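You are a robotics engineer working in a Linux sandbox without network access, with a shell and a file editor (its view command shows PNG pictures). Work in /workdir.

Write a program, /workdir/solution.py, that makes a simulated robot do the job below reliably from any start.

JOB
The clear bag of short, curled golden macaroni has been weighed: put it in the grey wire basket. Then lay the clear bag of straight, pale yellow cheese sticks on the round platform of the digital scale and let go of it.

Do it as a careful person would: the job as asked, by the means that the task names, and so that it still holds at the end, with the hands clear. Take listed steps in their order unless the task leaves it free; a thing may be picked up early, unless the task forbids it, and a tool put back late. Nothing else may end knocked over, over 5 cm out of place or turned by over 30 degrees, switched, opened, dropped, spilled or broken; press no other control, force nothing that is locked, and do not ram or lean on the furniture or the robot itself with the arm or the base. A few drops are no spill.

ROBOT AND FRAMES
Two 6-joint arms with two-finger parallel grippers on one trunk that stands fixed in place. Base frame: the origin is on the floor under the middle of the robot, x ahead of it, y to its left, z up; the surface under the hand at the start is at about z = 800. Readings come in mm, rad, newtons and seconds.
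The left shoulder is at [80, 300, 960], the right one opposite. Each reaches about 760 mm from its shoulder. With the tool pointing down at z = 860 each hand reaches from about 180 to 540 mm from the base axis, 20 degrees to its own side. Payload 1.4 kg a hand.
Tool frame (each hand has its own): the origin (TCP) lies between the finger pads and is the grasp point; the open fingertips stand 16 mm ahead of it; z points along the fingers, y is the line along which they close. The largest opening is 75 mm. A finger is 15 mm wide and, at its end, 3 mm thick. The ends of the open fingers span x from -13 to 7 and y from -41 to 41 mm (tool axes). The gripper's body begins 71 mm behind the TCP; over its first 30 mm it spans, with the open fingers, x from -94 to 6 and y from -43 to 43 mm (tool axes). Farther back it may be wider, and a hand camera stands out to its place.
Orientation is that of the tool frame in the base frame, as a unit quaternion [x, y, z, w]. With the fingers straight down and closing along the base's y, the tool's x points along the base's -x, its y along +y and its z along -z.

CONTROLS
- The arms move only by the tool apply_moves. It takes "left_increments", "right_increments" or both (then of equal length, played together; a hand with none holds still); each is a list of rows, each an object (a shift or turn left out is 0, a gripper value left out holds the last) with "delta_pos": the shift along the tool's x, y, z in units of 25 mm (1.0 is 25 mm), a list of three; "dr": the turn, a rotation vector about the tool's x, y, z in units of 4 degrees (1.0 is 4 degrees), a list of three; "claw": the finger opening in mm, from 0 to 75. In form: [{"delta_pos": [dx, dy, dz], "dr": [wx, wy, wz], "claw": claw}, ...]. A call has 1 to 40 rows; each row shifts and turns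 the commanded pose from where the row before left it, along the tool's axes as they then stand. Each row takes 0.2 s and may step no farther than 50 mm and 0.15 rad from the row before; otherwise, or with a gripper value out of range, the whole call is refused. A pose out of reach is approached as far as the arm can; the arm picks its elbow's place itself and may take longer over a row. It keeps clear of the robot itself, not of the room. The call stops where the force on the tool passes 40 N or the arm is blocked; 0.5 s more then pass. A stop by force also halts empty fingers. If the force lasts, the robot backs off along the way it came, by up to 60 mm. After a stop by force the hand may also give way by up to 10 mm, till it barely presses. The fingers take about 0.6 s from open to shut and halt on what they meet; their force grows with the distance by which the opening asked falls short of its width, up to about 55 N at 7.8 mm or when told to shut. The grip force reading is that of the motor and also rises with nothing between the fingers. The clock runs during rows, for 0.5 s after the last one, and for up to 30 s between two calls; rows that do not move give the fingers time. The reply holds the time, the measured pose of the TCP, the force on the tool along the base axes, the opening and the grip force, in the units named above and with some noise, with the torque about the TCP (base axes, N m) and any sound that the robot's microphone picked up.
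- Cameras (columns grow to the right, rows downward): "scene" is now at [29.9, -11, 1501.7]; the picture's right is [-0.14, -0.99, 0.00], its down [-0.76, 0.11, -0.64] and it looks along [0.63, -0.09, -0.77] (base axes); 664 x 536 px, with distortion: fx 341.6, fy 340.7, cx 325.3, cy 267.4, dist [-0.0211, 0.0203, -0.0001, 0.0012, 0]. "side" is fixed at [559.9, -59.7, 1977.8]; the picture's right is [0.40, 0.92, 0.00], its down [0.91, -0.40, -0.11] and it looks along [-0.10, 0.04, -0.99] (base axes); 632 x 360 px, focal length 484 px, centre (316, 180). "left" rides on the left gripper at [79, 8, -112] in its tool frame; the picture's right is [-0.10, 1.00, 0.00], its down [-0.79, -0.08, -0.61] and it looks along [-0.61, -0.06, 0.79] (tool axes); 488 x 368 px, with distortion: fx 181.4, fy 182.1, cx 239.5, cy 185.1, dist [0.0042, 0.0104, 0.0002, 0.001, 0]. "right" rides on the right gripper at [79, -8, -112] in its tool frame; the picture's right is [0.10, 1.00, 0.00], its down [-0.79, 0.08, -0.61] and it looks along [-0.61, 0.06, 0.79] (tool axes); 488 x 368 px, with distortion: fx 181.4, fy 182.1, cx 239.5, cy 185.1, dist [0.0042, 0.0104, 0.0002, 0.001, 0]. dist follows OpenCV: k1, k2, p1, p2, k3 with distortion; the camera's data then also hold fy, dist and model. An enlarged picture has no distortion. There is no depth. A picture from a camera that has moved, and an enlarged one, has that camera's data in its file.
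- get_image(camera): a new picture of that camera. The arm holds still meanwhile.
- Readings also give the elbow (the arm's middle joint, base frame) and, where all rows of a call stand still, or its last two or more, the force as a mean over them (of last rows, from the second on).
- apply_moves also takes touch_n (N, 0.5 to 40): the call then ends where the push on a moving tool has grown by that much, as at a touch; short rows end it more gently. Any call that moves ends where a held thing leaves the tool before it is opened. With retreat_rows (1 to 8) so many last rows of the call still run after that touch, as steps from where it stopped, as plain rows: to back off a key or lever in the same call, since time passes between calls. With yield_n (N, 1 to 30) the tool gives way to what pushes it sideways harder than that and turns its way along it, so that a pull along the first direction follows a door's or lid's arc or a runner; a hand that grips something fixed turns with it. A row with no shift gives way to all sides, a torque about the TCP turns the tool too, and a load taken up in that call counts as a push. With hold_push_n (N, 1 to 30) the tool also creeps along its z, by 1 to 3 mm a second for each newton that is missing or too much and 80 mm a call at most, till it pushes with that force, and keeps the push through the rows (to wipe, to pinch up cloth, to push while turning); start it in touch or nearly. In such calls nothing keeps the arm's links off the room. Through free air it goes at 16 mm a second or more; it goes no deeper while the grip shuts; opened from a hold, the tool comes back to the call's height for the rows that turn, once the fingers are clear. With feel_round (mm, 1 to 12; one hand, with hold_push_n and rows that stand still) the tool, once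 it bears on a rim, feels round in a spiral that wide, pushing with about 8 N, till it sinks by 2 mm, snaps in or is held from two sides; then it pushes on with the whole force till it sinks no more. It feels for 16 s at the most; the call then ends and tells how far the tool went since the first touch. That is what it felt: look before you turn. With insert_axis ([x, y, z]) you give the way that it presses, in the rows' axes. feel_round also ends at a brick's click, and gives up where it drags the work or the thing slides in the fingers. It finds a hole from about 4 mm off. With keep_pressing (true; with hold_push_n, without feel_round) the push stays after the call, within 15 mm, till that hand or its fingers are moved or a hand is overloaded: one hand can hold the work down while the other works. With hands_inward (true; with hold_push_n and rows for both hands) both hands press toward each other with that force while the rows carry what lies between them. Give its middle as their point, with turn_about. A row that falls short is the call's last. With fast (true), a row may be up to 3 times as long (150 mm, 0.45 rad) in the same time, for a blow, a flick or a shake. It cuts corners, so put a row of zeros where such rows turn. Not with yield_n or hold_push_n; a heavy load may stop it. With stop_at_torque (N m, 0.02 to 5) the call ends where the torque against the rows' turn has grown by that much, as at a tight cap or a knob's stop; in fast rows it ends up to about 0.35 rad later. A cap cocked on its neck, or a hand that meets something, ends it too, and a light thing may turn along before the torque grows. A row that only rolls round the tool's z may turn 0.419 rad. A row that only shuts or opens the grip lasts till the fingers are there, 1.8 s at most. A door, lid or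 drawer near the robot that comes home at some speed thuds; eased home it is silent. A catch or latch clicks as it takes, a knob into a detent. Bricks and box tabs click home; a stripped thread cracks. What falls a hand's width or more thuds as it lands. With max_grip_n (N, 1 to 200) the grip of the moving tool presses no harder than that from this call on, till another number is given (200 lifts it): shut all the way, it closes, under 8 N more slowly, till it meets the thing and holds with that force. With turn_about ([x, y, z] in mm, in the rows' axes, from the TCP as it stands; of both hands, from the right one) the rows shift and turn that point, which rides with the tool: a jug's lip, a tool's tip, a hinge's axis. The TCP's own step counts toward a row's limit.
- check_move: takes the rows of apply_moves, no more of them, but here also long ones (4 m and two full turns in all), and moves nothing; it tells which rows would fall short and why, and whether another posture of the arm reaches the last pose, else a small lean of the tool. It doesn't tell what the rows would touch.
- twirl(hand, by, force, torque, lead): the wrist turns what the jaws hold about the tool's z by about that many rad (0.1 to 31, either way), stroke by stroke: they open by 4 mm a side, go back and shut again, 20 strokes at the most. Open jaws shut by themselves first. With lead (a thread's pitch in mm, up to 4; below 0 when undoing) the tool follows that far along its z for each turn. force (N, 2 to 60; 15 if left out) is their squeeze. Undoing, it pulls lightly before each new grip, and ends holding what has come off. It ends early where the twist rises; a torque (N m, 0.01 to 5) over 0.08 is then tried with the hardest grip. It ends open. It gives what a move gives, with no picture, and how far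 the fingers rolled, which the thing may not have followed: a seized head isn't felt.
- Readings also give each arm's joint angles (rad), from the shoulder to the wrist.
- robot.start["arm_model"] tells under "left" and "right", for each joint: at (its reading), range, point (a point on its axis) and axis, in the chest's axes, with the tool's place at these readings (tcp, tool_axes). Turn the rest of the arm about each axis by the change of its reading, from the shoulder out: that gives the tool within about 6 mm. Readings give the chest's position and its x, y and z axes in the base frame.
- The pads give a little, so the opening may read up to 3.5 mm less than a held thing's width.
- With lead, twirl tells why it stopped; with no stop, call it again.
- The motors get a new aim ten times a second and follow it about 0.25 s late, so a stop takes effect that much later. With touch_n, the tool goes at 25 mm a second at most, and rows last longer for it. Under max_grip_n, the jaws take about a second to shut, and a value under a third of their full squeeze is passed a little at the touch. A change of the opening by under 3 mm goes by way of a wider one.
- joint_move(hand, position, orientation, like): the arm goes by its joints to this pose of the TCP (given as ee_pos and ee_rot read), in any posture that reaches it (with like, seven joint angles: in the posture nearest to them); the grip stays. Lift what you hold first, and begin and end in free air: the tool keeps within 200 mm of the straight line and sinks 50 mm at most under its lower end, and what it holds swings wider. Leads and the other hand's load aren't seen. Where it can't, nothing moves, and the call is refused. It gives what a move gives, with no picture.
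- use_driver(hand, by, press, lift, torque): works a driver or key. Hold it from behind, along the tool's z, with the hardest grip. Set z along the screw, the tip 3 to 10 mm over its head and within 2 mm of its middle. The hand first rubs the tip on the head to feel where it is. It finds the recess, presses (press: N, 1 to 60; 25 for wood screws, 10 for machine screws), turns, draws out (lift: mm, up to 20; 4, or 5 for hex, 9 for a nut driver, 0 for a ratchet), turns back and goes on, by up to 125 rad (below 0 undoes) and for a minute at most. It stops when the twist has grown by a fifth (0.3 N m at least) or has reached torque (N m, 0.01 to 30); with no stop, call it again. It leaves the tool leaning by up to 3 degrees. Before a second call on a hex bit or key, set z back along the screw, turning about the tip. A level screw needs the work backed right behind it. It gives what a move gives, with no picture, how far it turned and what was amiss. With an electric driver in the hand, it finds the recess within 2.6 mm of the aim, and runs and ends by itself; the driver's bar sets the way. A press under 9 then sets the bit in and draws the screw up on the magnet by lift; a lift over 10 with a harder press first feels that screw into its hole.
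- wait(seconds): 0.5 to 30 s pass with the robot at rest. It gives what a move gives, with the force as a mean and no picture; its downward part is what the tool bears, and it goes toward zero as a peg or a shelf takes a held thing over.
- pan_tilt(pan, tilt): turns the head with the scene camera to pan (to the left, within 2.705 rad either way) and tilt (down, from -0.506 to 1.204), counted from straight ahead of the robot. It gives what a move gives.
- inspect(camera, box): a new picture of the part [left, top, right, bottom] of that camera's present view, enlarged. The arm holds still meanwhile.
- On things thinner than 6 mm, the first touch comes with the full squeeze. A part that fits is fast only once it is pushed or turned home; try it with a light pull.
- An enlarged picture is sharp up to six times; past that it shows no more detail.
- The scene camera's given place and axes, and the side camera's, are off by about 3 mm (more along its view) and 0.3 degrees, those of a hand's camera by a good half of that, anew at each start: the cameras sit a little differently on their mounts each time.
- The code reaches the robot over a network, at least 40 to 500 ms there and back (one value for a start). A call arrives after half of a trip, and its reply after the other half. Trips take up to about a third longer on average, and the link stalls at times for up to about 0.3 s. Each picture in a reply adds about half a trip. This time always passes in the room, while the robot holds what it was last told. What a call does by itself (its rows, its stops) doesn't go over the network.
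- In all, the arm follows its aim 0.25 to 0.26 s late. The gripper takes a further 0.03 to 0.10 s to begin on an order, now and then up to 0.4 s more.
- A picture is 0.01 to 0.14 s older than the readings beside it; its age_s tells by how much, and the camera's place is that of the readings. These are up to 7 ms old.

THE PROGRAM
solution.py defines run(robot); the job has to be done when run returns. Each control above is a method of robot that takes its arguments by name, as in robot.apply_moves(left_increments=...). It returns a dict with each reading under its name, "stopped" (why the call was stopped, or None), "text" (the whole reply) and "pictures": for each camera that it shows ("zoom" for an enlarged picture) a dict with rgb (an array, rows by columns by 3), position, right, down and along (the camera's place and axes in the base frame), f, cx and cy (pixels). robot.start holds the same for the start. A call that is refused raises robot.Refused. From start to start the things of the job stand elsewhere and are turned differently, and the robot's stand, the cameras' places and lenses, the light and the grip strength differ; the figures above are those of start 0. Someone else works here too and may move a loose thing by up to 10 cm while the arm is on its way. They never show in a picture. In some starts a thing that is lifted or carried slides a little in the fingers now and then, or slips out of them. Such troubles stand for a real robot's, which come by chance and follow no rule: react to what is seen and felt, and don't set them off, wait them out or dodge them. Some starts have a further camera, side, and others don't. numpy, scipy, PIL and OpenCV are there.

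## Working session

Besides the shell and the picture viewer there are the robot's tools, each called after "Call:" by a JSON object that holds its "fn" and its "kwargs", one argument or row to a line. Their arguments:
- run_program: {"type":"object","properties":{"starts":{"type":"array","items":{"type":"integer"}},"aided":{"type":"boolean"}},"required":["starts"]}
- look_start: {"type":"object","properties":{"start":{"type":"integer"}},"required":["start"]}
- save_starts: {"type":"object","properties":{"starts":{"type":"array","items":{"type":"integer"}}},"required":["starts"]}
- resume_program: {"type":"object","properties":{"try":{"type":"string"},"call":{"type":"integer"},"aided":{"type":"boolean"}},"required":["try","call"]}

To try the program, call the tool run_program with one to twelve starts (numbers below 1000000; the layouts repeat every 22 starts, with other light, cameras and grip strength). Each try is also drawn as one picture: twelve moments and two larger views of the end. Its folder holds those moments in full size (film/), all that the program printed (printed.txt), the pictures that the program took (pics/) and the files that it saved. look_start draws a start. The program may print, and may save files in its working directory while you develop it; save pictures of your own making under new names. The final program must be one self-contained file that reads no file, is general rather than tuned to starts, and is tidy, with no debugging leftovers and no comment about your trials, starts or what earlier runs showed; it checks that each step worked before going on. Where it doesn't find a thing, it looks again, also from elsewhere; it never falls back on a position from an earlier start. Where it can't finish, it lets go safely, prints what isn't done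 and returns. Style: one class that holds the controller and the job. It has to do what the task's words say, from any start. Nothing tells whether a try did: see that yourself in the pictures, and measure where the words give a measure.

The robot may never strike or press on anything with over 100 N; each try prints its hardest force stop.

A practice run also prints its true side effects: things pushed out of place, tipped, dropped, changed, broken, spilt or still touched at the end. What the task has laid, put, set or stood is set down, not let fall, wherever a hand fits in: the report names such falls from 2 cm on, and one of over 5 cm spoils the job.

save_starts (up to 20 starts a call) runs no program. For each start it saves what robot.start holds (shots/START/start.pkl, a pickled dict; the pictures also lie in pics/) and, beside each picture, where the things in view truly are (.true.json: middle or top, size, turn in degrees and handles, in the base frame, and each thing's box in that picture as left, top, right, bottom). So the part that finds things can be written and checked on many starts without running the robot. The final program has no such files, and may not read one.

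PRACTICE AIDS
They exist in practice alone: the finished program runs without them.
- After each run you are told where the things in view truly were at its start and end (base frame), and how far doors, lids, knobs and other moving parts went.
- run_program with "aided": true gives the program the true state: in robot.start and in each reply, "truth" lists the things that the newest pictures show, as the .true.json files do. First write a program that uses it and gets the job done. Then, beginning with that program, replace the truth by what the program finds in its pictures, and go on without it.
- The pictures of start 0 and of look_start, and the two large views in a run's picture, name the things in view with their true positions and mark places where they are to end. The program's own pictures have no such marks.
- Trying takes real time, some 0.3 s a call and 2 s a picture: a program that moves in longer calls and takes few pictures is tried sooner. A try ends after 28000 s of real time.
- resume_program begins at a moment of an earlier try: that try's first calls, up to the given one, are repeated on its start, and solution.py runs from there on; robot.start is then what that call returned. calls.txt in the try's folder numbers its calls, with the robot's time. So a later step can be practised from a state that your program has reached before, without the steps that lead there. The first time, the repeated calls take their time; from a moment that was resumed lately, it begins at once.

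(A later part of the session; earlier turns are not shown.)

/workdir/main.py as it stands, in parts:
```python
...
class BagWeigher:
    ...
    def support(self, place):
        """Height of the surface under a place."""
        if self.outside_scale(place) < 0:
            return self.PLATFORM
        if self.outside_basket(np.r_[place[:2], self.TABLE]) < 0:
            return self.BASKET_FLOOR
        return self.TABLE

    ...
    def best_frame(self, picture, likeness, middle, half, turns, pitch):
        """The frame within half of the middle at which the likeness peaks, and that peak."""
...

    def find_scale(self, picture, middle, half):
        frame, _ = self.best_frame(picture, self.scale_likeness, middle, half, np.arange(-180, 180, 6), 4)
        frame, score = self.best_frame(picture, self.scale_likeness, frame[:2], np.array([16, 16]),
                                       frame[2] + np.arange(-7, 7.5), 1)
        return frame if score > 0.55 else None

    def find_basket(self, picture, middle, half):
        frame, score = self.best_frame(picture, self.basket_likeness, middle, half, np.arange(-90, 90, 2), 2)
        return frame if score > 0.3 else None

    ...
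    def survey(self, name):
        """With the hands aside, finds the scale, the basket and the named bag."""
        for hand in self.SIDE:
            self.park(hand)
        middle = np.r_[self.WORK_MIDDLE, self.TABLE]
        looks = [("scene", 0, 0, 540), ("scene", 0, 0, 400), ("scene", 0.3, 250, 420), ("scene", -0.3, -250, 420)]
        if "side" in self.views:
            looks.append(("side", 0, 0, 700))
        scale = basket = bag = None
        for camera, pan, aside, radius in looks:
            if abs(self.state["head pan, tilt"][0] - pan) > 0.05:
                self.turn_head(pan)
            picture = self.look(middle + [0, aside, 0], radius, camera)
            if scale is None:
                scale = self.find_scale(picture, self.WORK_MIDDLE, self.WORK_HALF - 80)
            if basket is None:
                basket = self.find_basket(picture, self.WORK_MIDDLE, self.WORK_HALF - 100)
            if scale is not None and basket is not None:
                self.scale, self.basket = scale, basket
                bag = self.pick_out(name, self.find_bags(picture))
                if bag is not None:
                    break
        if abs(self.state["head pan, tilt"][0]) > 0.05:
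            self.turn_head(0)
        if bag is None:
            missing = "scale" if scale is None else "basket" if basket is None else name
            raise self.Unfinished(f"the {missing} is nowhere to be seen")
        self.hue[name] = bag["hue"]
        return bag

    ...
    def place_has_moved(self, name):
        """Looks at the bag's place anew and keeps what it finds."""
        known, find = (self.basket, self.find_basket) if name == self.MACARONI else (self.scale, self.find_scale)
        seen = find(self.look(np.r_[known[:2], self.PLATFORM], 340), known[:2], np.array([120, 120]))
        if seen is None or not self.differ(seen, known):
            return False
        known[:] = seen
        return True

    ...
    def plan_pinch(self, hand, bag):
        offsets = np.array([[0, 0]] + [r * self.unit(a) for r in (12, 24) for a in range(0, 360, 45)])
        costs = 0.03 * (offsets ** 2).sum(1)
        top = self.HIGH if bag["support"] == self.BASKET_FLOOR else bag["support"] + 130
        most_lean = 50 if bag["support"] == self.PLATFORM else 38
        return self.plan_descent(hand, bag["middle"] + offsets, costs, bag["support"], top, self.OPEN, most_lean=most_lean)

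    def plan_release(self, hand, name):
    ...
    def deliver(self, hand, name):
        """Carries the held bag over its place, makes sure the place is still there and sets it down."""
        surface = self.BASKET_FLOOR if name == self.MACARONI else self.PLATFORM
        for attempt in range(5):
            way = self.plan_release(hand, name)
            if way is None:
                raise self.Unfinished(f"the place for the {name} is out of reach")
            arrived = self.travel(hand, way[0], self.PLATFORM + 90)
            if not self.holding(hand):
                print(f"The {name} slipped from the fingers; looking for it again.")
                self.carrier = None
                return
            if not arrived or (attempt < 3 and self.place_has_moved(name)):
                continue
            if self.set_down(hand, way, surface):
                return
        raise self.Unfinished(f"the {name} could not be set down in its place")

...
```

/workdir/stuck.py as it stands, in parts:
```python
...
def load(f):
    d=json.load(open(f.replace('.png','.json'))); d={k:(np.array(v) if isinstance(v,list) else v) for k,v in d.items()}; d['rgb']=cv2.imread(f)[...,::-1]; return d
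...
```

```bash
cd /workdir && python - <<'EOF'
s=open('main.py').read()
def rep(a,b):
    global s
    assert s.count(a)==1,(a,s.count(a))
    s=s.replace(a,b)
rep('''    def find_scale(self, picture, middle, half):
        frame, _ = self.best_frame(picture, self.scale_likeness, middle, half, np.arange(-180, 180, 6), 4)
''','''    def find_scale(self, picture, guess, half, spread=180):
        frame, _ = self.best_frame(picture, self.scale_likeness, guess[:2], half, guess[2] + np.arange(-spread, spread, 6), 4)
''')
rep('''    def find_basket(self, picture, middle, half):
        frame, score = self.best_frame(picture, self.basket_likeness, middle, half, np.arange(-90, 90, 2), 2)
''','''    def find_basket(self, picture, guess, half, spread=90):
        frame, score = self.best_frame(picture, self.basket_likeness, guess[:2], half,
                                       guess[2] + np.arange(-spread, spread, 2), 2)
''')
rep("self.find_scale(picture, self.WORK_MIDDLE, self.WORK_HALF - 80)","self.find_scale(picture, np.r_[self.WORK_MIDDLE, 0], self.WORK_HALF - 80)")
rep("self.find_basket(picture, self.WORK_MIDDLE, self.WORK_HALF - 100)","self.find_basket(picture, np.r_[self.WORK_MIDDLE, 0], self.WORK_HALF - 100)")
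rep("340), known[:2], np.array([120, 120]))","340), known, np.array([120, 120]), 30)")
rep('''            if not arrived or (attempt < 3 and self.place_has_moved(name)):
                continue
''','''            sliding_out = self.state[hand + "_finger_gap"] < self.THIN_FOLD
            if not arrived or (attempt < 3 and not sliding_out and self.place_has_moved(name)):
                continue
''')
open('main.py','w').write(s)
EOF
cat > cover3.py <<'EOF'
import pickle,numpy as np,types,sys
from main import BagWeigher as B
st=pickle.load(open('shots/0/start.pkl','rb'))
j=B(types.SimpleNamespace(start=st))
for sx,sy in [(550,0),(600,50),(500,0)]:
    j.scale=np.array([sx,sy,0.]); j.basket=np.array([sx-40,sy-230,0.])
    print(sx,sy,'left rel',j.plan_release('left',j.MACARONI) is not None,'right scale',j.plan_release('right',j.CHEESE) is not None)
    for x in(sx+100,sx+50,sx,sx-50,sx-100):
        row=''
        for y in range(sy+100,sy-121,-20):
            m=np.array([x,y],float); bag={'middle':m,'support':j.support(m)}
            row+=' '+''.join(h[0] if j.plan_pinch(h,bag) is not None else '.' for h in j.SIDE)
        print(x,row)
EOF
python cover3.py; cat main.py dev.py > solution.py
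```

```text
550 0 left rel False right scale True
650  l. l. l. l. l. lr .r .r .. .. .. ..
600  l. l. lr lr lr lr lr lr lr .. .. ..
550  lr lr lr lr lr lr lr lr lr lr .. ..
500  lr lr lr lr lr lr lr lr lr lr lr .r
450  lr lr lr lr lr lr lr lr lr .r .r .r
600 50 left rel False right scale True
700  l. l. .. .. .. .. .. .. .. .. .. ..
650  l. l. l. l. lr lr lr lr lr .. .. ..
600  l. l. lr lr lr lr lr lr lr l. .. ..
550  l. lr lr lr lr lr lr lr lr l. l. ..
500  lr lr lr lr lr lr lr lr lr lr .r ..
500 0 left rel False right scale True
600  l. l. lr lr lr lr lr lr lr .. .. ..
550  lr lr lr lr lr lr lr lr lr lr .. ..
500  lr lr lr lr lr lr lr lr lr lr lr .r
450  lr lr lr lr lr lr lr lr lr .r .r .r
400  lr lr lr lr lr lr lr lr lr lr .r .r
```

Call:
{"fn": "run_program", "kwargs": {
  "starts": [40,1,41,63,62,23,47,48,49,50,51,52],
  "aided": true
}}

```text
start 40: the program ran to its end; ended at 237 s after 138 calls; force stops 0; side effects: none; picture: runs/022_start40/film.png
truly, at the start (base frame, mm): macaroni snack bag middle [565.0, 9.0, 851.0], turned -90.0 degrees; delivery basket middle [461.0, -189.0, 875.0], turned -178.0 degrees; cheese stick bag middle [599.0, 168.0, 813.0], turned -87.0 degrees; round scale platform middle [550.0, 0.0, 831.0], turned -90.0 degrees; tare key middle [450.0, -42.0, 826.0], slid to -0.0 (shut 0.0, open 2.0); power key middle [450.0, -19.0, 826.0], slid to -0.0 (shut 0.0, open 2.0); digital scale middle [520.0, 0.0, 814.0], turned -90.0 degrees; spiral cracker middle [711.0, -215.0, 816.0], turned -80.0 degrees; spiral cracker middle [733.0, -212.0, 823.0], turned 29.0 degrees; see-through lid middle [663.0, -441.0, 806.0], turned -42.0 degrees; spiral cracker middle [758.0, -261.0, 816.0], turned -5.0 degrees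; spiral cracker middle [762.0, -235.0, 821.0], turned -20.0 degrees; spiral cracker middle [762.0, -211.0, 816.0], turned 10.0 degrees; spiral cracker middle [786.0, -229.0, 827.0], turned 5.0 degrees; zip bag bundle middle [797.0, -259.0, 806.0], turned -91.0 degrees; spiral cracker middle [771.0, -397.0, 878.0], turned -118.0 degrees
truly, at the end (base frame, mm): macaroni snack bag middle [444.0, -186.0, 821.0]; delivery basket middle [461.0, -189.0, 875.0], turned -178.0 degrees; cheese stick bag middle [565.0, 15.0, 849.0]; round scale platform middle [553.0, 0.0, 831.0], turned -105.0 degrees; bucket lid middle [572.0, -622.0, 981.0], turned -90.0 degrees; round flowered jar middle [569.0, -618.0, 886.0], turned 110.0 degrees; see-through lid middle [663.0, -441.0, 806.0], turned -42.0 degrees
truly, parts that move: tare key slides from 0 (shut) to 2 (open) mm: -0 at the start, -0 to -0 on the way, -0 at the end; power key slides from 0 (shut) to 2 (open) mm: -0 at the start, -0 to -0 on the way, -0 at the end; tape roll turns from 0 (shut) to 360 (open) degrees: 0 at the start, 0 to 0 on the way, 0 at the end; second bag cabinet drawer slides from 0 (shut) to 455 (open) mm: 0 at the start, 0 to 0 on the way, 0 at the end
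Done: the macaroni bag is in the basket and the cheese stick bag lies on the scale.

start 1: the program ran to its end; ended at 138 s after 79 calls; force stops 0; side effects: none; picture: runs/022_start1/film.png
truly, at the start (base frame, mm): macaroni snack bag middle [565.0, -41.0, 851.0], turned -90.0 degrees; delivery basket middle [510.0, -280.0, 875.0], turned 0.0 degrees; cheese stick bag middle [504.0, 193.0, 813.0], turned 63.0 degrees; round scale platform middle [550.0, -50.0, 831.0], turned -90.0 degrees; tare key middle [450.0, -92.0, 826.0], slid to -0.0 (shut 0.0, open 2.0); power key middle [450.0, -69.0, 826.0], slid to -0.0 (shut 0.0, open 2.0); digital scale middle [520.0, -50.0, 814.0], turned -90.0 degrees; spiral cracker middle [711.0, -265.0, 816.0], turned -80.0 degrees; see-through lid middle [663.0, -491.0, 806.0], turned -42.0 degrees; spiral cracker middle [733.0, -262.0, 823.0], turned 29.0 degrees; spiral cracker middle [758.0, -311.0, 816.0], turned -5.0 degrees; spiral cracker middle [762.0, -285.0, 821.0], turned -20.0 degrees; spiral cracker middle [762.0, -261.0, 816.0], turned 10.0 degrees; spiral cracker middle [786.0, -279.0, 827.0], turned 5.0 degrees; spiral cracker middle [771.0, -447.0, 878.0], turned -118.0 degrees; round flowered jar middle [569.0, -668.0, 886.0], turned 110.0 degrees
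truly, at the end (base frame, mm): macaroni snack bag middle [504.0, -230.0, 818.0]; delivery basket middle [493.0, -221.0, 875.0], turned 0.0 degrees; cheese stick bag middle [550.0, -45.0, 848.0]; round scale platform middle [550.0, -49.0, 831.0], turned -90.0 degrees; bucket lid middle [572.0, -672.0, 981.0], turned -90.0 degrees; round flowered jar middle [569.0, -668.0, 886.0], turned 110.0 degrees; tare key middle [450.0, -92.0, 826.0], slid to -0.0 (shut 0.0, open 2.0); see-through lid middle [663.0, -491.0, 806.0], turned -42.0 degrees; power key middle [450.0, -69.0, 826.0], slid to -0.0 (shut 0.0, open 2.0)
truly, parts that move: tare key slides from 0 (shut) to 2 (open) mm: -0 at the start, -0 to -0 on the way, -0 at the end; power key slides from 0 (shut) to 2 (open) mm: -0 at the start, -0 to -0 on the way, -0 at the end; tape roll turns from 0 (shut) to 360 (open) degrees: 0 at the start, 0 to 0 on the way, 0 at the end; second bag cabinet drawer slides from 0 (shut) to 455 (open) mm: 0 at the start, 0 to 0 on the way, 0 at the end
Done: the macaroni bag is in the basket and the cheese stick bag lies on the scale.

start 41: the program ran to its end; ended at 139 s after 80 calls; force stops 0; side effects: none; picture: runs/022_start41/film.png
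truly, at the start (base frame, mm): macaroni snack bag middle [565.0, 9.0, 851.0], turned -90.0 degrees; delivery basket middle [510.0, -230.0, 875.0], turned 0.0 degrees; cheese stick bag middle [660.0, 322.0, 813.0], turned -3.0 degrees; round scale platform middle [550.0, 0.0, 831.0], turned -90.0 degrees; tare key middle [450.0, -42.0, 826.0], slid to -0.0 (shut 0.0, open 2.0); power key middle [450.0, -19.0, 826.0], slid to -0.0 (shut 0.0, open 2.0); digital scale middle [520.0, 0.0, 814.0], turned -90.0 degrees; spiral cracker middle [711.0, -215.0, 816.0], turned -80.0 degrees; spiral cracker middle [733.0, -212.0, 823.0], turned 29.0 degrees; see-through lid middle [663.0, -441.0, 806.0], turned -42.0 degrees; spiral cracker middle [758.0, -261.0, 816.0], turned -5.0 degrees; spiral cracker middle [762.0, -235.0, 821.0], turned -20.0 degrees; spiral cracker middle [762.0, -211.0, 816.0], turned 10.0 degrees; spiral cracker middle [786.0, -229.0, 827.0], turned 5.0 degrees; zip bag bundle middle [797.0, -259.0, 806.0], turned -91.0 degrees; spiral cracker middle [771.0, -397.0, 878.0], turned -118.0 degrees
truly, at the end (base frame, mm): macaroni snack bag middle [473.0, -276.0, 819.0]; delivery basket middle [477.0, -268.0, 875.0], turned 0.0 degrees; cheese stick bag middle [561.0, -4.0, 847.0]; round scale platform middle [549.0, 0.0, 831.0], turned -92.0 degrees; bucket lid middle [572.0, -622.0, 981.0], turned -90.0 degrees; round flowered jar middle [569.0, -618.0, 886.0], turned 110.0 degrees; see-through lid middle [663.0, -441.0, 806.0], turned -42.0 degrees
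truly, parts that move: tare key slides from 0 (shut) to 2 (open) mm: -0 at the start, -0 to -0 on the way, -0 at the end; power key slides from 0 (shut) to 2 (open) mm: -0 at the start, -0 to -0 on the way, -0 at the end; tape roll turns from 0 (shut) to 360 (open) degrees: 0 at the start, 0 to 0 on the way, 0 at the end; second bag cabinet drawer slides from 0 (shut) to 455 (open) mm: 0 at the start, 0 to 0 on the way, 0 at the end
Done: the macaroni bag is in the basket and the cheese stick bag lies on the scale.

start 63: the program ran to its end; ended at 181 s after 113 calls; force stops 0; side effects: none; picture: runs/022_start63/film.png
truly, at the start (base frame, mm): macaroni snack bag middle [565.0, 9.0, 851.0], turned -90.0 degrees; delivery basket middle [510.0, -230.0, 875.0], turned 0.0 degrees; cheese stick bag middle [660.0, 322.0, 813.0], turned -3.0 degrees; round scale platform middle [550.0, 0.0, 831.0], turned -90.0 degrees; tare key middle [450.0, -42.0, 826.0], slid to -0.0 (shut 0.0, open 2.0); power key middle [450.0, -19.0, 826.0], slid to -0.0 (shut 0.0, open 2.0); digital scale middle [520.0, 0.0, 814.0], turned -90.0 degrees; spiral cracker middle [711.0, -215.0, 816.0], turned -80.0 degrees; spiral cracker middle [733.0, -212.0, 823.0], turned 29.0 degrees; see-through lid middle [663.0, -441.0, 806.0], turned -42.0 degrees; spiral cracker middle [758.0, -261.0, 816.0], turned -5.0 degrees; spiral cracker middle [762.0, -235.0, 821.0], turned -20.0 degrees; spiral cracker middle [762.0, -211.0, 816.0], turned 10.0 degrees; spiral cracker middle [786.0, -229.0, 827.0], turned 5.0 degrees; zip bag bundle middle [797.0, -259.0, 806.0], turned -91.0 degrees; spiral cracker middle [771.0, -397.0, 878.0], turned -118.0 degrees
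truly, at the end (base frame, mm): macaroni snack bag middle [550.0, -165.0, 818.0]; delivery basket middle [525.0, -174.0, 875.0], turned -1.0 degrees; cheese stick bag middle [563.0, 20.0, 849.0]; round scale platform middle [554.0, 1.0, 831.0], turned -86.0 degrees; bucket lid middle [572.0, -622.0, 981.0], turned -90.0 degrees; round flowered jar middle [569.0, -618.0, 886.0], turned 110.0 degrees; see-through lid middle [663.0, -441.0, 806.0], turned -42.0 degrees
truly, parts that move: tare key slides from 0 (shut) to 2 (open) mm: -0 at the start, -0 to -0 on the way, -0 at the end; power key slides from 0 (shut) to 2 (open) mm: -0 at the start, -0 to -0 on the way, -0 at the end; tape roll turns from 0 (shut) to 360 (open) degrees: 0 at the start, 0 to 0 on the way, 0 at the end; second bag cabinet drawer slides from 0 (shut) to 455 (open) mm: 0 at the start, 0 to 0 on the way, 0 at the end
Done: the macaroni bag is in the basket and the cheese stick bag lies on the scale.

start 62: the program ran to its end; ended at 160 s after 98 calls; force stops 0; side effects: none; picture: runs/022_start62/film.png
truly, at the start (base frame, mm): macaroni snack bag middle [565.0, 9.0, 851.0], turned -90.0 degrees; delivery basket middle [461.0, -189.0, 875.0], turned -178.0 degrees; cheese stick bag middle [599.0, 168.0, 813.0], turned -87.0 degrees; round scale platform middle [550.0, 0.0, 831.0], turned -90.0 degrees; tare key middle [450.0, -42.0, 826.0], slid to -0.0 (shut 0.0, open 2.0); power key middle [450.0, -19.0, 826.0], slid to -0.0 (shut 0.0, open 2.0); digital scale middle [520.0, 0.0, 814.0], turned -90.0 degrees; spiral cracker middle [711.0, -215.0, 816.0], turned -80.0 degrees; spiral cracker middle [733.0, -212.0, 823.0], turned 29.0 degrees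; see-through lid middle [663.0, -441.0, 806.0], turned -42.0 degrees; spiral cracker middle [758.0, -261.0, 816.0], turned -5.0 degrees; spiral cracker middle [762.0, -235.0, 821.0], turned -20.0 degrees; spiral cracker middle [762.0, -211.0, 816.0], turned 10.0 degrees; spiral cracker middle [786.0, -229.0, 827.0], turned 5.0 degrees; zip bag bundle middle [797.0, -259.0, 806.0], turned -91.0 degrees; spiral cracker middle [771.0, -397.0, 878.0], turned -118.0 degrees
truly, at the end (base frame, mm): macaroni snack bag middle [433.0, -212.0, 820.0]; delivery basket middle [461.0, -189.0, 875.0], turned -178.0 degrees; cheese stick bag middle [559.0, 1.0, 848.0]; round scale platform middle [552.0, -1.0, 831.0], turned -89.0 degrees; bucket lid middle [572.0, -622.0, 981.0], turned -90.0 degrees; round flowered jar middle [569.0, -618.0, 886.0], turned 110.0 degrees; see-through lid middle [663.0, -441.0, 806.0], turned -42.0 degrees
truly, parts that move: tare key slides from 0 (shut) to 2 (open) mm: -0 at the start, -0 to -0 on the way, -0 at the end; power key slides from 0 (shut) to 2 (open) mm: -0 at the start, -0 to -0 on the way, -0 at the end; tape roll turns from 0 (shut) to 360 (open) degrees: 0 at the start, 0 to 0 on the way, 0 at the end; second bag cabinet drawer slides from 0 (shut) to 455 (open) mm: 0 at the start, 0 to 0 on the way, 0 at the end
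Done: the macaroni bag is in the basket and the cheese stick bag lies on the scale.

start 23: the program ran to its end; ended at 117 s after 73 calls; force stops 0; side effects: none; picture: runs/022_start23/film.png
truly, at the start (base frame, mm): macaroni snack bag middle [565.0, -41.0, 851.0], turned -90.0 degrees; delivery basket middle [510.0, -280.0, 875.0], turned 0.0 degrees; cheese stick bag middle [504.0, 193.0, 813.0], turned 63.0 degrees; round scale platform middle [550.0, -50.0, 831.0], turned -90.0 degrees; tare key middle [450.0, -92.0, 826.0], slid to -0.0 (shut 0.0, open 2.0); power key middle [450.0, -69.0, 826.0], slid to -0.0 (shut 0.0, open 2.0); digital scale middle [520.0, -50.0, 814.0], turned -90.0 degrees; spiral cracker middle [711.0, -265.0, 816.0], turned -80.0 degrees; see-through lid middle [663.0, -491.0, 806.0], turned -42.0 degrees; spiral cracker middle [733.0, -262.0, 823.0], turned 29.0 degrees; spiral cracker middle [758.0, -311.0, 816.0], turned -5.0 degrees; spiral cracker middle [762.0, -285.0, 821.0], turned -20.0 degrees; spiral cracker middle [762.0, -261.0, 816.0], turned 10.0 degrees; cracker crumb middle [745.0, -426.0, 803.0], turned -90.0 degrees; spiral cracker middle [786.0, -279.0, 827.0], turned 5.0 degrees; spiral cracker middle [771.0, -447.0, 878.0], turned -118.0 degrees
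truly, at the end (base frame, mm): macaroni snack bag middle [523.0, -250.0, 817.0]; delivery basket middle [510.0, -280.0, 875.0], turned 0.0 degrees; cheese stick bag middle [545.0, -50.0, 848.0]; round scale platform middle [551.0, -49.0, 831.0], turned -90.0 degrees; bucket lid middle [572.0, -672.0, 981.0], turned -90.0 degrees; round flowered jar middle [569.0, -668.0, 886.0], turned 110.0 degrees; tare key middle [450.0, -92.0, 826.0], slid to -0.0 (shut 0.0, open 2.0); see-through lid middle [663.0, -491.0, 806.0], turned -42.0 degrees; power key middle [450.0, -69.0, 826.0], slid to -0.0 (shut 0.0, open 2.0)
truly, parts that move: tare key slides from 0 (shut) to 2 (open) mm: -0 at the start, -0 to -0 on the way, -0 at the end; power key slides from 0 (shut) to 2 (open) mm: -0 at the start, -0 to -0 on the way, -0 at the end; tape roll turns from 0 (shut) to 360 (open) degrees: 0 at the start, 0 to 0 on the way, 0 at the end; second bag cabinet drawer slides from 0 (shut) to 455 (open) mm: 0 at the start, 0 to 0 on the way, 0 at the end
Done: the macaroni bag is in the basket and the cheese stick bag lies on the scale.

start 47: the program ran to its end; ended at 158 s after 101 calls; force stops 0; side effects: none; picture: runs/022_start47/film.png
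truly, at the start (base frame, mm): macaroni snack bag middle [565.0, 59.0, 851.0], turned -90.0 degrees; delivery basket middle [510.0, -180.0, 875.0], turned 0.0 degrees; cheese stick bag middle [502.0, 362.0, 813.0], turned 42.0 degrees; round scale platform middle [550.0, 50.0, 831.0], turned -90.0 degrees; round flowered jar middle [569.0, -568.0, 886.0], turned 110.0 degrees; bucket lid middle [572.0, -572.0, 981.0], turned -90.0 degrees; power key middle [450.0, 31.0, 826.0], slid to -0.0 (shut 0.0, open 2.0); digital scale middle [520.0, 50.0, 814.0], turned -90.0 degrees; see-through lid middle [663.0, -391.0, 806.0], turned -42.0 degrees; tare key middle [450.0, 8.0, 826.0], slid to -0.0 (shut 0.0, open 2.0); spiral cracker middle [771.0, -347.0, 878.0], turned -118.0 degrees; spiral cracker middle [778.0, -375.0, 870.0], turned -113.0 degrees; snack label middle [765.0, 147.0, 809.0], turned -80.0 degrees; spiral cracker middle [784.0, -362.0, 899.0], turned -104.0 degrees; spiral cracker middle [789.0, -399.0, 893.0], turned 24.0 degrees; spiral cracker middle [787.0, -373.0, 844.0], turned 129.0 degrees
truly, at the end (base frame, mm): macaroni snack bag middle [499.0, -176.0, 818.0]; delivery basket middle [510.0, -180.0, 875.0], turned 0.0 degrees; cheese stick bag middle [554.0, 56.0, 846.0]; round scale platform middle [551.0, 50.0, 831.0], turned -89.0 degrees; bucket lid middle [572.0, -572.0, 981.0], turned -90.0 degrees; round flowered jar middle [569.0, -568.0, 886.0], turned 110.0 degrees; see-through lid middle [663.0, -391.0, 806.0], turned -42.0 degrees
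truly, parts that move: power key slides from 0 (shut) to 2 (open) mm: -0 at the start, -0 to -0 on the way, -0 at the end; tare key slides from 0 (shut) to 2 (open) mm: -0 at the start, -0 to -0 on the way, -0 at the end; tape roll turns from 0 (shut) to 360 (open) degrees: 0 at the start, 0 to 0 on the way, 0 at the end; second bag cabinet drawer slides from 0 (shut) to 455 (open) mm: 0 at the start, 0 to 0 on the way, 0 at the end
Done: the macaroni bag is in the basket and the cheese stick bag lies on the scale.

start 48: the program ran to its end; ended at 198 s after 105 calls; force stops 0; side effects: none; picture: runs/022_start48/film.png
truly, at the start (base frame, mm): macaroni snack bag middle [515.0, 9.0, 851.0], turned -90.0 degrees; delivery basket middle [460.0, -230.0, 875.0], turned 0.0 degrees; cheese stick bag middle [503.0, 233.0, 813.0], turned 52.0 degrees; round scale platform middle [500.0, 0.0, 831.0], turned -90.0 degrees; tare key middle [400.0, -42.0, 826.0], slid to -0.0 (shut 0.0, open 2.0); power key middle [400.0, -19.0, 826.0], slid to -0.0 (shut 0.0, open 2.0); digital scale middle [470.0, 0.0, 814.0], turned -90.0 degrees; spiral cracker middle [661.0, -215.0, 816.0], turned -80.0 degrees; spiral cracker middle [683.0, -212.0, 823.0], turned 29.0 degrees; see-through lid middle [613.0, -441.0, 806.0], turned -42.0 degrees; spiral cracker middle [708.0, -261.0, 816.0], turned -5.0 degrees; spiral cracker middle [712.0, -235.0, 821.0], turned -20.0 degrees; spiral cracker middle [712.0, -211.0, 816.0], turned 10.0 degrees; cracker crumb middle [695.0, -376.0, 803.0], turned -90.0 degrees; spiral cracker middle [736.0, -229.0, 827.0], turned 5.0 degrees; zip bag bundle middle [747.0, -259.0, 806.0], turned -91.0 degrees
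truly, at the end (base frame, mm): macaroni snack bag middle [444.0, -234.0, 819.0]; delivery basket middle [460.0, -230.0, 875.0], turned 0.0 degrees; cheese stick bag middle [509.0, 8.0, 847.0]; round scale platform middle [500.0, 1.0, 831.0], turned -89.0 degrees; bucket lid middle [522.0, -622.0, 981.0], turned -90.0 degrees; round flowered jar middle [519.0, -618.0, 886.0], turned 110.0 degrees; see-through lid middle [613.0, -441.0, 806.0], turned -42.0 degrees
truly, parts that move: tare key slides from 0 (shut) to 2 (open) mm: -0 at the start, -0 to -0 on the way, -0 at the end; power key slides from 0 (shut) to 2 (open) mm: -0 at the start, -0 to -0 on the way, -0 at the end; tape roll turns from 0 (shut) to 360 (open) degrees: 0 at the start, 0 to 0 on the way, 0 at the end; second bag cabinet drawer slides from 0 (shut) to 455 (open) mm: 0 at the start, 0 to 0 on the way, 0 at the end
Done: the macaroni bag is in the basket and the cheese stick bag lies on the scale.

start 49: the program ran to its end; ended at 204 s after 133 calls; force stops 0; side effects: cheese stick bag was let fall 2 cm into its place; picture: runs/022_start49/film.png
truly, at the start (base frame, mm): macaroni snack bag middle [565.0, 9.0, 851.0], turned -90.0 degrees; delivery basket middle [510.0, -230.0, 875.0], turned 0.0 degrees; cheese stick bag middle [588.0, 212.0, 813.0], turned -130.0 degrees; round scale platform middle [550.0, 0.0, 831.0], turned -90.0 degrees; tare key middle [450.0, -42.0, 826.0], slid to -0.0 (shut 0.0, open 2.0); power key middle [450.0, -19.0, 826.0], slid to -0.0 (shut 0.0, open 2.0); digital scale middle [520.0, 0.0, 814.0], turned -90.0 degrees; spiral cracker middle [711.0, -215.0, 816.0], turned -80.0 degrees; spiral cracker middle [733.0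, -212.0, 823.0], turned 29.0 degrees; see-through lid middle [663.0, -441.0, 806.0], turned -42.0 degrees; spiral cracker middle [758.0, -261.0, 816.0], turned -5.0 degrees; spiral cracker middle [762.0, -235.0, 821.0], turned -20.0 degrees; spiral cracker middle [762.0, -211.0, 816.0], turned 10.0 degrees; cracker crumb middle [745.0, -376.0, 803.0], turned -90.0 degrees; spiral cracker middle [786.0, -229.0, 827.0], turned 5.0 degrees; zip bag bundle middle [797.0, -259.0, 806.0], turned -91.0 degrees
truly, at the end (base frame, mm): macaroni snack bag middle [508.0, -232.0, 817.0]; delivery basket middle [510.0, -230.0, 875.0], turned 0.0 degrees; cheese stick bag middle [570.0, -1.0, 845.0]; round scale platform middle [550.0, 2.0, 831.0], turned -90.0 degrees; bucket lid middle [572.0, -622.0, 981.0], turned -90.0 degrees; round flowered jar middle [569.0, -618.0, 886.0], turned 110.0 degrees; see-through lid middle [663.0, -441.0, 806.0], turned -42.0 degrees
truly, parts that move: tare key slides from 0 (shut) to 2 (open) mm: -0 at the start, -0 to -0 on the way, -0 at the end; power key slides from 0 (shut) to 2 (open) mm: -0 at the start, -0 to -0 on the way, -0 at the end; tape roll turns from 0 (shut) to 360 (open) degrees: 0 at the start, 0 to 0 on the way, 0 at the end; second bag cabinet drawer slides from 0 (shut) to 455 (open) mm: 0 at the start, 0 to 0 on the way, 0 at the end
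Done: the macaroni bag is in the basket and the cheese stick bag lies on the scale.

start 50: the program ran to its end; ended at 135 s after 72 calls; force stops 0; side effects: none; picture: runs/022_start50/film.png
truly, at the start (base frame, mm): macaroni snack bag middle [615.0, 9.0, 851.0], turned -90.0 degrees; delivery basket middle [561.0, -230.0, 875.0], turned 0.0 degrees; cheese stick bag middle [596.0, 169.0, 813.0], turned 10.0 degrees; round scale platform middle [600.0, 0.0, 831.0], turned -90.0 degrees; tare key middle [500.0, -42.0, 826.0], slid to -0.0 (shut 0.0, open 2.0); power key middle [500.0, -19.0, 826.0], slid to -0.0 (shut 0.0, open 2.0); digital scale middle [570.0, 0.0, 814.0], turned -90.0 degrees; see-through lid middle [713.0, -441.0, 806.0], turned -42.0 degrees; round flowered jar middle [619.0, -618.0, 886.0], turned 110.0 degrees
truly, at the end (base frame, mm): macaroni snack bag middle [608.0, -231.0, 817.0]; delivery basket middle [562.0, -230.0, 875.0], turned 0.0 degrees; cheese stick bag middle [602.0, 0.0, 847.0]; round scale platform middle [601.0, -1.0, 831.0], turned -89.0 degrees; bucket lid middle [622.0, -622.0, 981.0], turned -90.0 degrees; round flowered jar middle [619.0, -618.0, 886.0], turned 110.0 degrees
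truly, parts that move: tare key slides from 0 (shut) to 2 (open) mm: -0 at the start, -0 to -0 on the way, -0 at the end; power key slides from 0 (shut) to 2 (open) mm: -0 at the start, -0 to -0 on the way, -0 at the end; tape roll turns from 0 (shut) to 360 (open) degrees: 0 at the start, 0 to 0 on the way, 0 at the end; second bag cabinet drawer slides from 0 (shut) to 455 (open) mm: 0 at the start, 0 to 0 on the way, 0 at the end
Done: the macaroni bag is in the basket and the cheese stick bag lies on the scale.

start 51: the program ran to its end; ended at 119 s after 72 calls; force stops 0; side effects: none; picture: runs/022_start51/film.png
truly, at the start (base frame, mm): macaroni snack bag middle [565.0, 9.0, 851.0], turned -90.0 degrees; delivery basket middle [510.0, -230.0, 875.0], turned 0.0 degrees; cheese stick bag middle [514.0, 293.0, 813.0], turned -24.0 degrees; round scale platform middle [550.0, 0.0, 831.0], turned -90.0 degrees; tare key middle [450.0, -42.0, 826.0], slid to -0.0 (shut 0.0, open 2.0); power key middle [450.0, -19.0, 826.0], slid to -0.0 (shut 0.0, open 2.0); digital scale middle [520.0, 0.0, 814.0], turned -90.0 degrees; spiral cracker middle [711.0, -215.0, 816.0], turned -80.0 degrees; spiral cracker middle [733.0, -212.0, 823.0], turned 29.0 degrees; see-through lid middle [663.0, -441.0, 806.0], turned -42.0 degrees; spiral cracker middle [758.0, -261.0, 816.0], turned -5.0 degrees; spiral cracker middle [762.0, -235.0, 821.0], turned -20.0 degrees; spiral cracker middle [762.0, -211.0, 816.0], turned 10.0 degrees; spiral cracker middle [786.0, -229.0, 827.0], turned 5.0 degrees; zip bag bundle middle [797.0, -259.0, 806.0], turned -91.0 degrees; spiral cracker middle [771.0, -397.0, 878.0], turned -118.0 degrees
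truly, at the end (base frame, mm): macaroni snack bag middle [507.0, -217.0, 819.0]; delivery basket middle [510.0, -230.0, 875.0], turned 0.0 degrees; cheese stick bag middle [560.0, 12.0, 845.0]; round scale platform middle [550.0, -1.0, 831.0], turned -92.0 degrees; bucket lid middle [572.0, -622.0, 981.0], turned -90.0 degrees; round flowered jar middle [569.0, -618.0, 886.0], turned 110.0 degrees; see-through lid middle [663.0, -441.0, 806.0], turned -42.0 degrees
truly, parts that move: tare key slides from 0 (shut) to 2 (open) mm: -0 at the start, -0 to -0 on the way, -0 at the end; power key slides from 0 (shut) to 2 (open) mm: -0 at the start, -0 to -0 on the way, -0 at the end; tape roll turns from 0 (shut) to 360 (open) degrees: 0 at the start, 0 to 0 on the way, 0 at the end; second bag cabinet drawer slides from 0 (shut) to 455 (open) mm: 0 at the start, 0 to 0 on the way, 0 at the end
Done: the macaroni bag is in the basket and the cheese stick bag lies on the scale.

start 52: the program ran to its end; ended at 123 s after 72 calls; force stops 0; side effects: none; picture: runs/022_start52/film.png
truly, at the start (base frame, mm): macaroni snack bag middle [565.0, 9.0, 851.0], turned -90.0 degrees; delivery basket middle [510.0, -230.0, 875.0], turned 0.0 degrees; cheese stick bag middle [512.0, 246.0, 813.0], turned -55.0 degrees; round scale platform middle [550.0, 0.0, 831.0], turned -90.0 degrees; tare key middle [450.0, -42.0, 826.0], slid to -0.0 (shut 0.0, open 2.0); power key middle [450.0, -19.0, 826.0], slid to -0.0 (shut 0.0, open 2.0); digital scale middle [520.0, 0.0, 814.0], turned -90.0 degrees; spiral cracker middle [711.0, -215.0, 816.0], turned -80.0 degrees; spiral cracker middle [733.0, -212.0, 823.0], turned 29.0 degrees; see-through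 lid middle [663.0, -441.0, 806.0], turned -42.0 degrees; spiral cracker middle [758.0, -261.0, 816.0], turned -5.0 degrees; spiral cracker middle [762.0, -235.0, 821.0], turned -20.0 degrees; spiral cracker middle [762.0, -211.0, 816.0], turned 10.0 degrees; cracker crumb middle [745.0, -376.0, 803.0], turned -90.0 degrees; spiral cracker middle [786.0, -229.0, 827.0], turned 5.0 degrees; zip bag bundle middle [797.0, -259.0, 806.0], turned -91.0 degrees
truly, at the end (base frame, mm): macaroni snack bag middle [500.0, -233.0, 818.0]; delivery basket middle [510.0, -230.0, 875.0], turned 0.0 degrees; cheese stick bag middle [541.0, 11.0, 845.0]; round scale platform middle [551.0, 1.0, 831.0], turned -90.0 degrees; bucket lid middle [572.0, -622.0, 981.0], turned -90.0 degrees; round flowered jar middle [569.0, -618.0, 886.0], turned 110.0 degrees; see-through lid middle [663.0, -441.0, 806.0], turned -42.0 degrees
truly, parts that move: tare key slides from 0 (shut) to 2 (open) mm: -0 at the start, -0 to -0 on the way, -0 at the end; power key slides from 0 (shut) to 2 (open) mm: -0 at the start, -0 to -0 on the way, -0 at the end; tape roll turns from 0 (shut) to 360 (open) degrees: 0 at the start, 0 to 0 on the way, 0 at the end; second bag cabinet drawer slides from 0 (shut) to 455 (open) mm: 0 at the start, 0 to 0 on the way, 0 at the end
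Done: the macaroni bag is in the basket and the cheese stick bag lies on the scale.
```

```bash
cd /workdir; python picks.py 022; grep -c OUTOFREACH runs/022_*/detail.txt | grep -v ':0'
```

```text
022_start1 
   maca G32.0 P11.0: <deli [-17  59] in pick_up/travel> !unchanged !pick_up #29 lean44 z854 lag58 F12 g0=6.5 g1=6.1 g2=5.1 rel(g=3.3,h=824) h=820 OK 
   chee G32.0 P11.0: #61 lean0 z818 lag37 F11 g0=6.0 g1=6.0 g2=4.7 rel(g=4.6,h=853) h=848 OK off[0 4]
022_start23 
   maca G32.0 P11.0: #22 lean20 z855 lag45 F11 g0=4.8 g1=4.8 g2=4.8 rel(g=4.4,h=828) h=817 OK 
   chee G32.0 P11.0: #54 lean0 z819 lag38 F13 g0=8.0 g1=6.2 g2=5.9 rel(g=5.7,h=850) h=849 OK off[-6 -2]
022_start40 
   maca G32.0 P11.0: #24 lean30 z851 lag55 F13 g0=4.3 g1=3.5 rel(g=3.2,h=850) h=849 !pick_up #55 lean28 z851 lag48 F11 g0=10.2 g1=4.7 g2=4.4 rel(g=2.8,h=836) h=824 OK 
   chee G32.0 P11.0: #86 lean11 z819 lag45 F12 g0=8.3 g1=6.0 g2=5.7 rel(g=5.2,h=865) h=851 REDO off[ 4 -6] #121 lean35 z856 lag60 F12 g0=6.8 g1=6.6 g2=6.5 rel(g=5.2,h=860) h=849 OK off[17 16]
022_start41 
   maca G32.0 P11.0: <deli [-33 -38] in pick_up/travel> !unchanged !pick_up #29 lean25 z853 lag57 F12 g0=7.2 g1=5.5 g2=5.3 rel(g=4.3,h=821) h=820 OK 
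   chee G32.0 P11.0: #63 lean24 z820 lag52 F14 g0=4.8 g1=4.4 g2=4.4 rel(g=3.8,h=853) h=848 OK off[11 -4]
022_start47 
   maca G32.0 P11.0: #23 lean32 z858 lag56 F11 g0=7.5 g1=1.8 rel(g=1.7,h=858) h=850 !pick_up #54 lean29 z857 lag54 F12 g0=5.1 g1=5.1 g2=5.0 rel(g=2.1,h=829) h=818 OK 
   chee G32.0 P11.0: #85 lean-1 z816 lag35 F12 g0=4.7 g1=4.8 g2=4.5 rel(g=4.5,h=852) h=852 OK off[4 6]
022_start48 
   maca G32.0 P11.0: #23 lean19 z851 lag48 F11 g0=3.3 g1=3.4 rel(g=2.7,h=866) h=851 !pick_up #56 lean17 z847 lag51 F13 g0=9.4 g1=3.5 g2=3.5 rel(g=3.4,h=835) h=820 OK 
   chee G32.0 P11.0: #88 lean-1 z816 lag35 F12 g0=7.8 g1=5.4 g2=2.6 rel(g=2.7,h=855) h=848 OK off[8 8]
022_start49 
   maca G32.0 P11.0: #23 lean26 z858 lag55 F12 g0=6.1 g1=1.7 rel(g=1.7,h=860) h=849 !pick_up #53 lean21 z856 lag53 F12 g0=8.7 g1=3.4 rel(g=3.2,h=865) h=850 !pick_up #83 lean19 z856 lag53 F10 g0=7.5 g1=4.4 g2=5.6 rel(g=4.7,h=830) h=818 OK 
   chee G32.0 P11.0: #116 lean8 z816 lag50 F14 g0=8.2 g1=5.4 g2=1.8 rel(g=1.5,h=864) h=845 OK off[20  0]
022_start50 
   maca G32.0 P11.0: #22 lean33 z864 lag54 F10 g0=6.7 g1=6.2 g2=5.9 rel(g=4.6,h=818) h=818 OK 
   chee G32.0 P11.0: #55 lean18 z818 lag44 F12 g0=6.4 g1=5.2 g2=5.1 rel(g=5.3,h=855) h=848 OK off[ 1 -1]
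022_start51 
   maca G32.0 P11.0: #23 lean25 z857 lag54 F11 g0=6.6 g1=5.8 g2=4.8 rel(g=3.6,h=834) h=820 OK 
   chee G32.0 P11.0: #55 lean-2 z816 lag35 F12 g0=4.9 g1=5.0 g2=5.0 rel(g=4.9,h=855) h=846 OK off[ 8 10]
022_start52 
   maca G32.0 P11.0: #23 lean25 z858 lag54 F11 g0=8.3 g1=7.4 g2=6.6 rel(g=5.5,h=837) h=820 OK 
   chee G32.0 P11.0: #54 lean-1 z819 lag31 F12 g0=3.7 g1=3.7 g2=3.9 rel(g=3.5,h=849) h=845 OK off[-10  11]
022_start62 
   maca G32.0 P11.0: #24 lean30 z853 lag57 F12 g0=3.3 g1=2.1 [27 g/touch_down stopped i LEFT] !touch_down rel(g=0.1,h=850) h=850 !pick_up #51 lean29 z852 lag56 F9 g0=6.2 g1=5.4 g2=4.2 rel(g=3.0,h=842) h=821 OK 
   chee G32.0 P11.0: #81 lean14 z818 lag36 F12 g0=4.7 g1=4.9 g2=4.7 rel(g=4.5,h=851) h=851 OK off[8 1]
022_start63 
   maca G32.0 P11.0: <deli [15 58] in pick_up/travel> !unchanged !pick_up #29 lean43 z851 lag55 F8 g0=7.2 g1=5.5 g2=5.0 rel(g=5.2,h=822) h=819 OK 
   chee G32.0 P11.0: #62 lean23 z821 lag54 F12 g0=3.3 g1=3.9 g2=3.2 rel(g=2.5,h=854) h=854 REDO off[-5 -3] #96 lean33 z852 lag56 F11 g0=40.5 g1=7.8 g2=7.8 rel(g=7.8,h=861) h=851 OK off[11 21]
```

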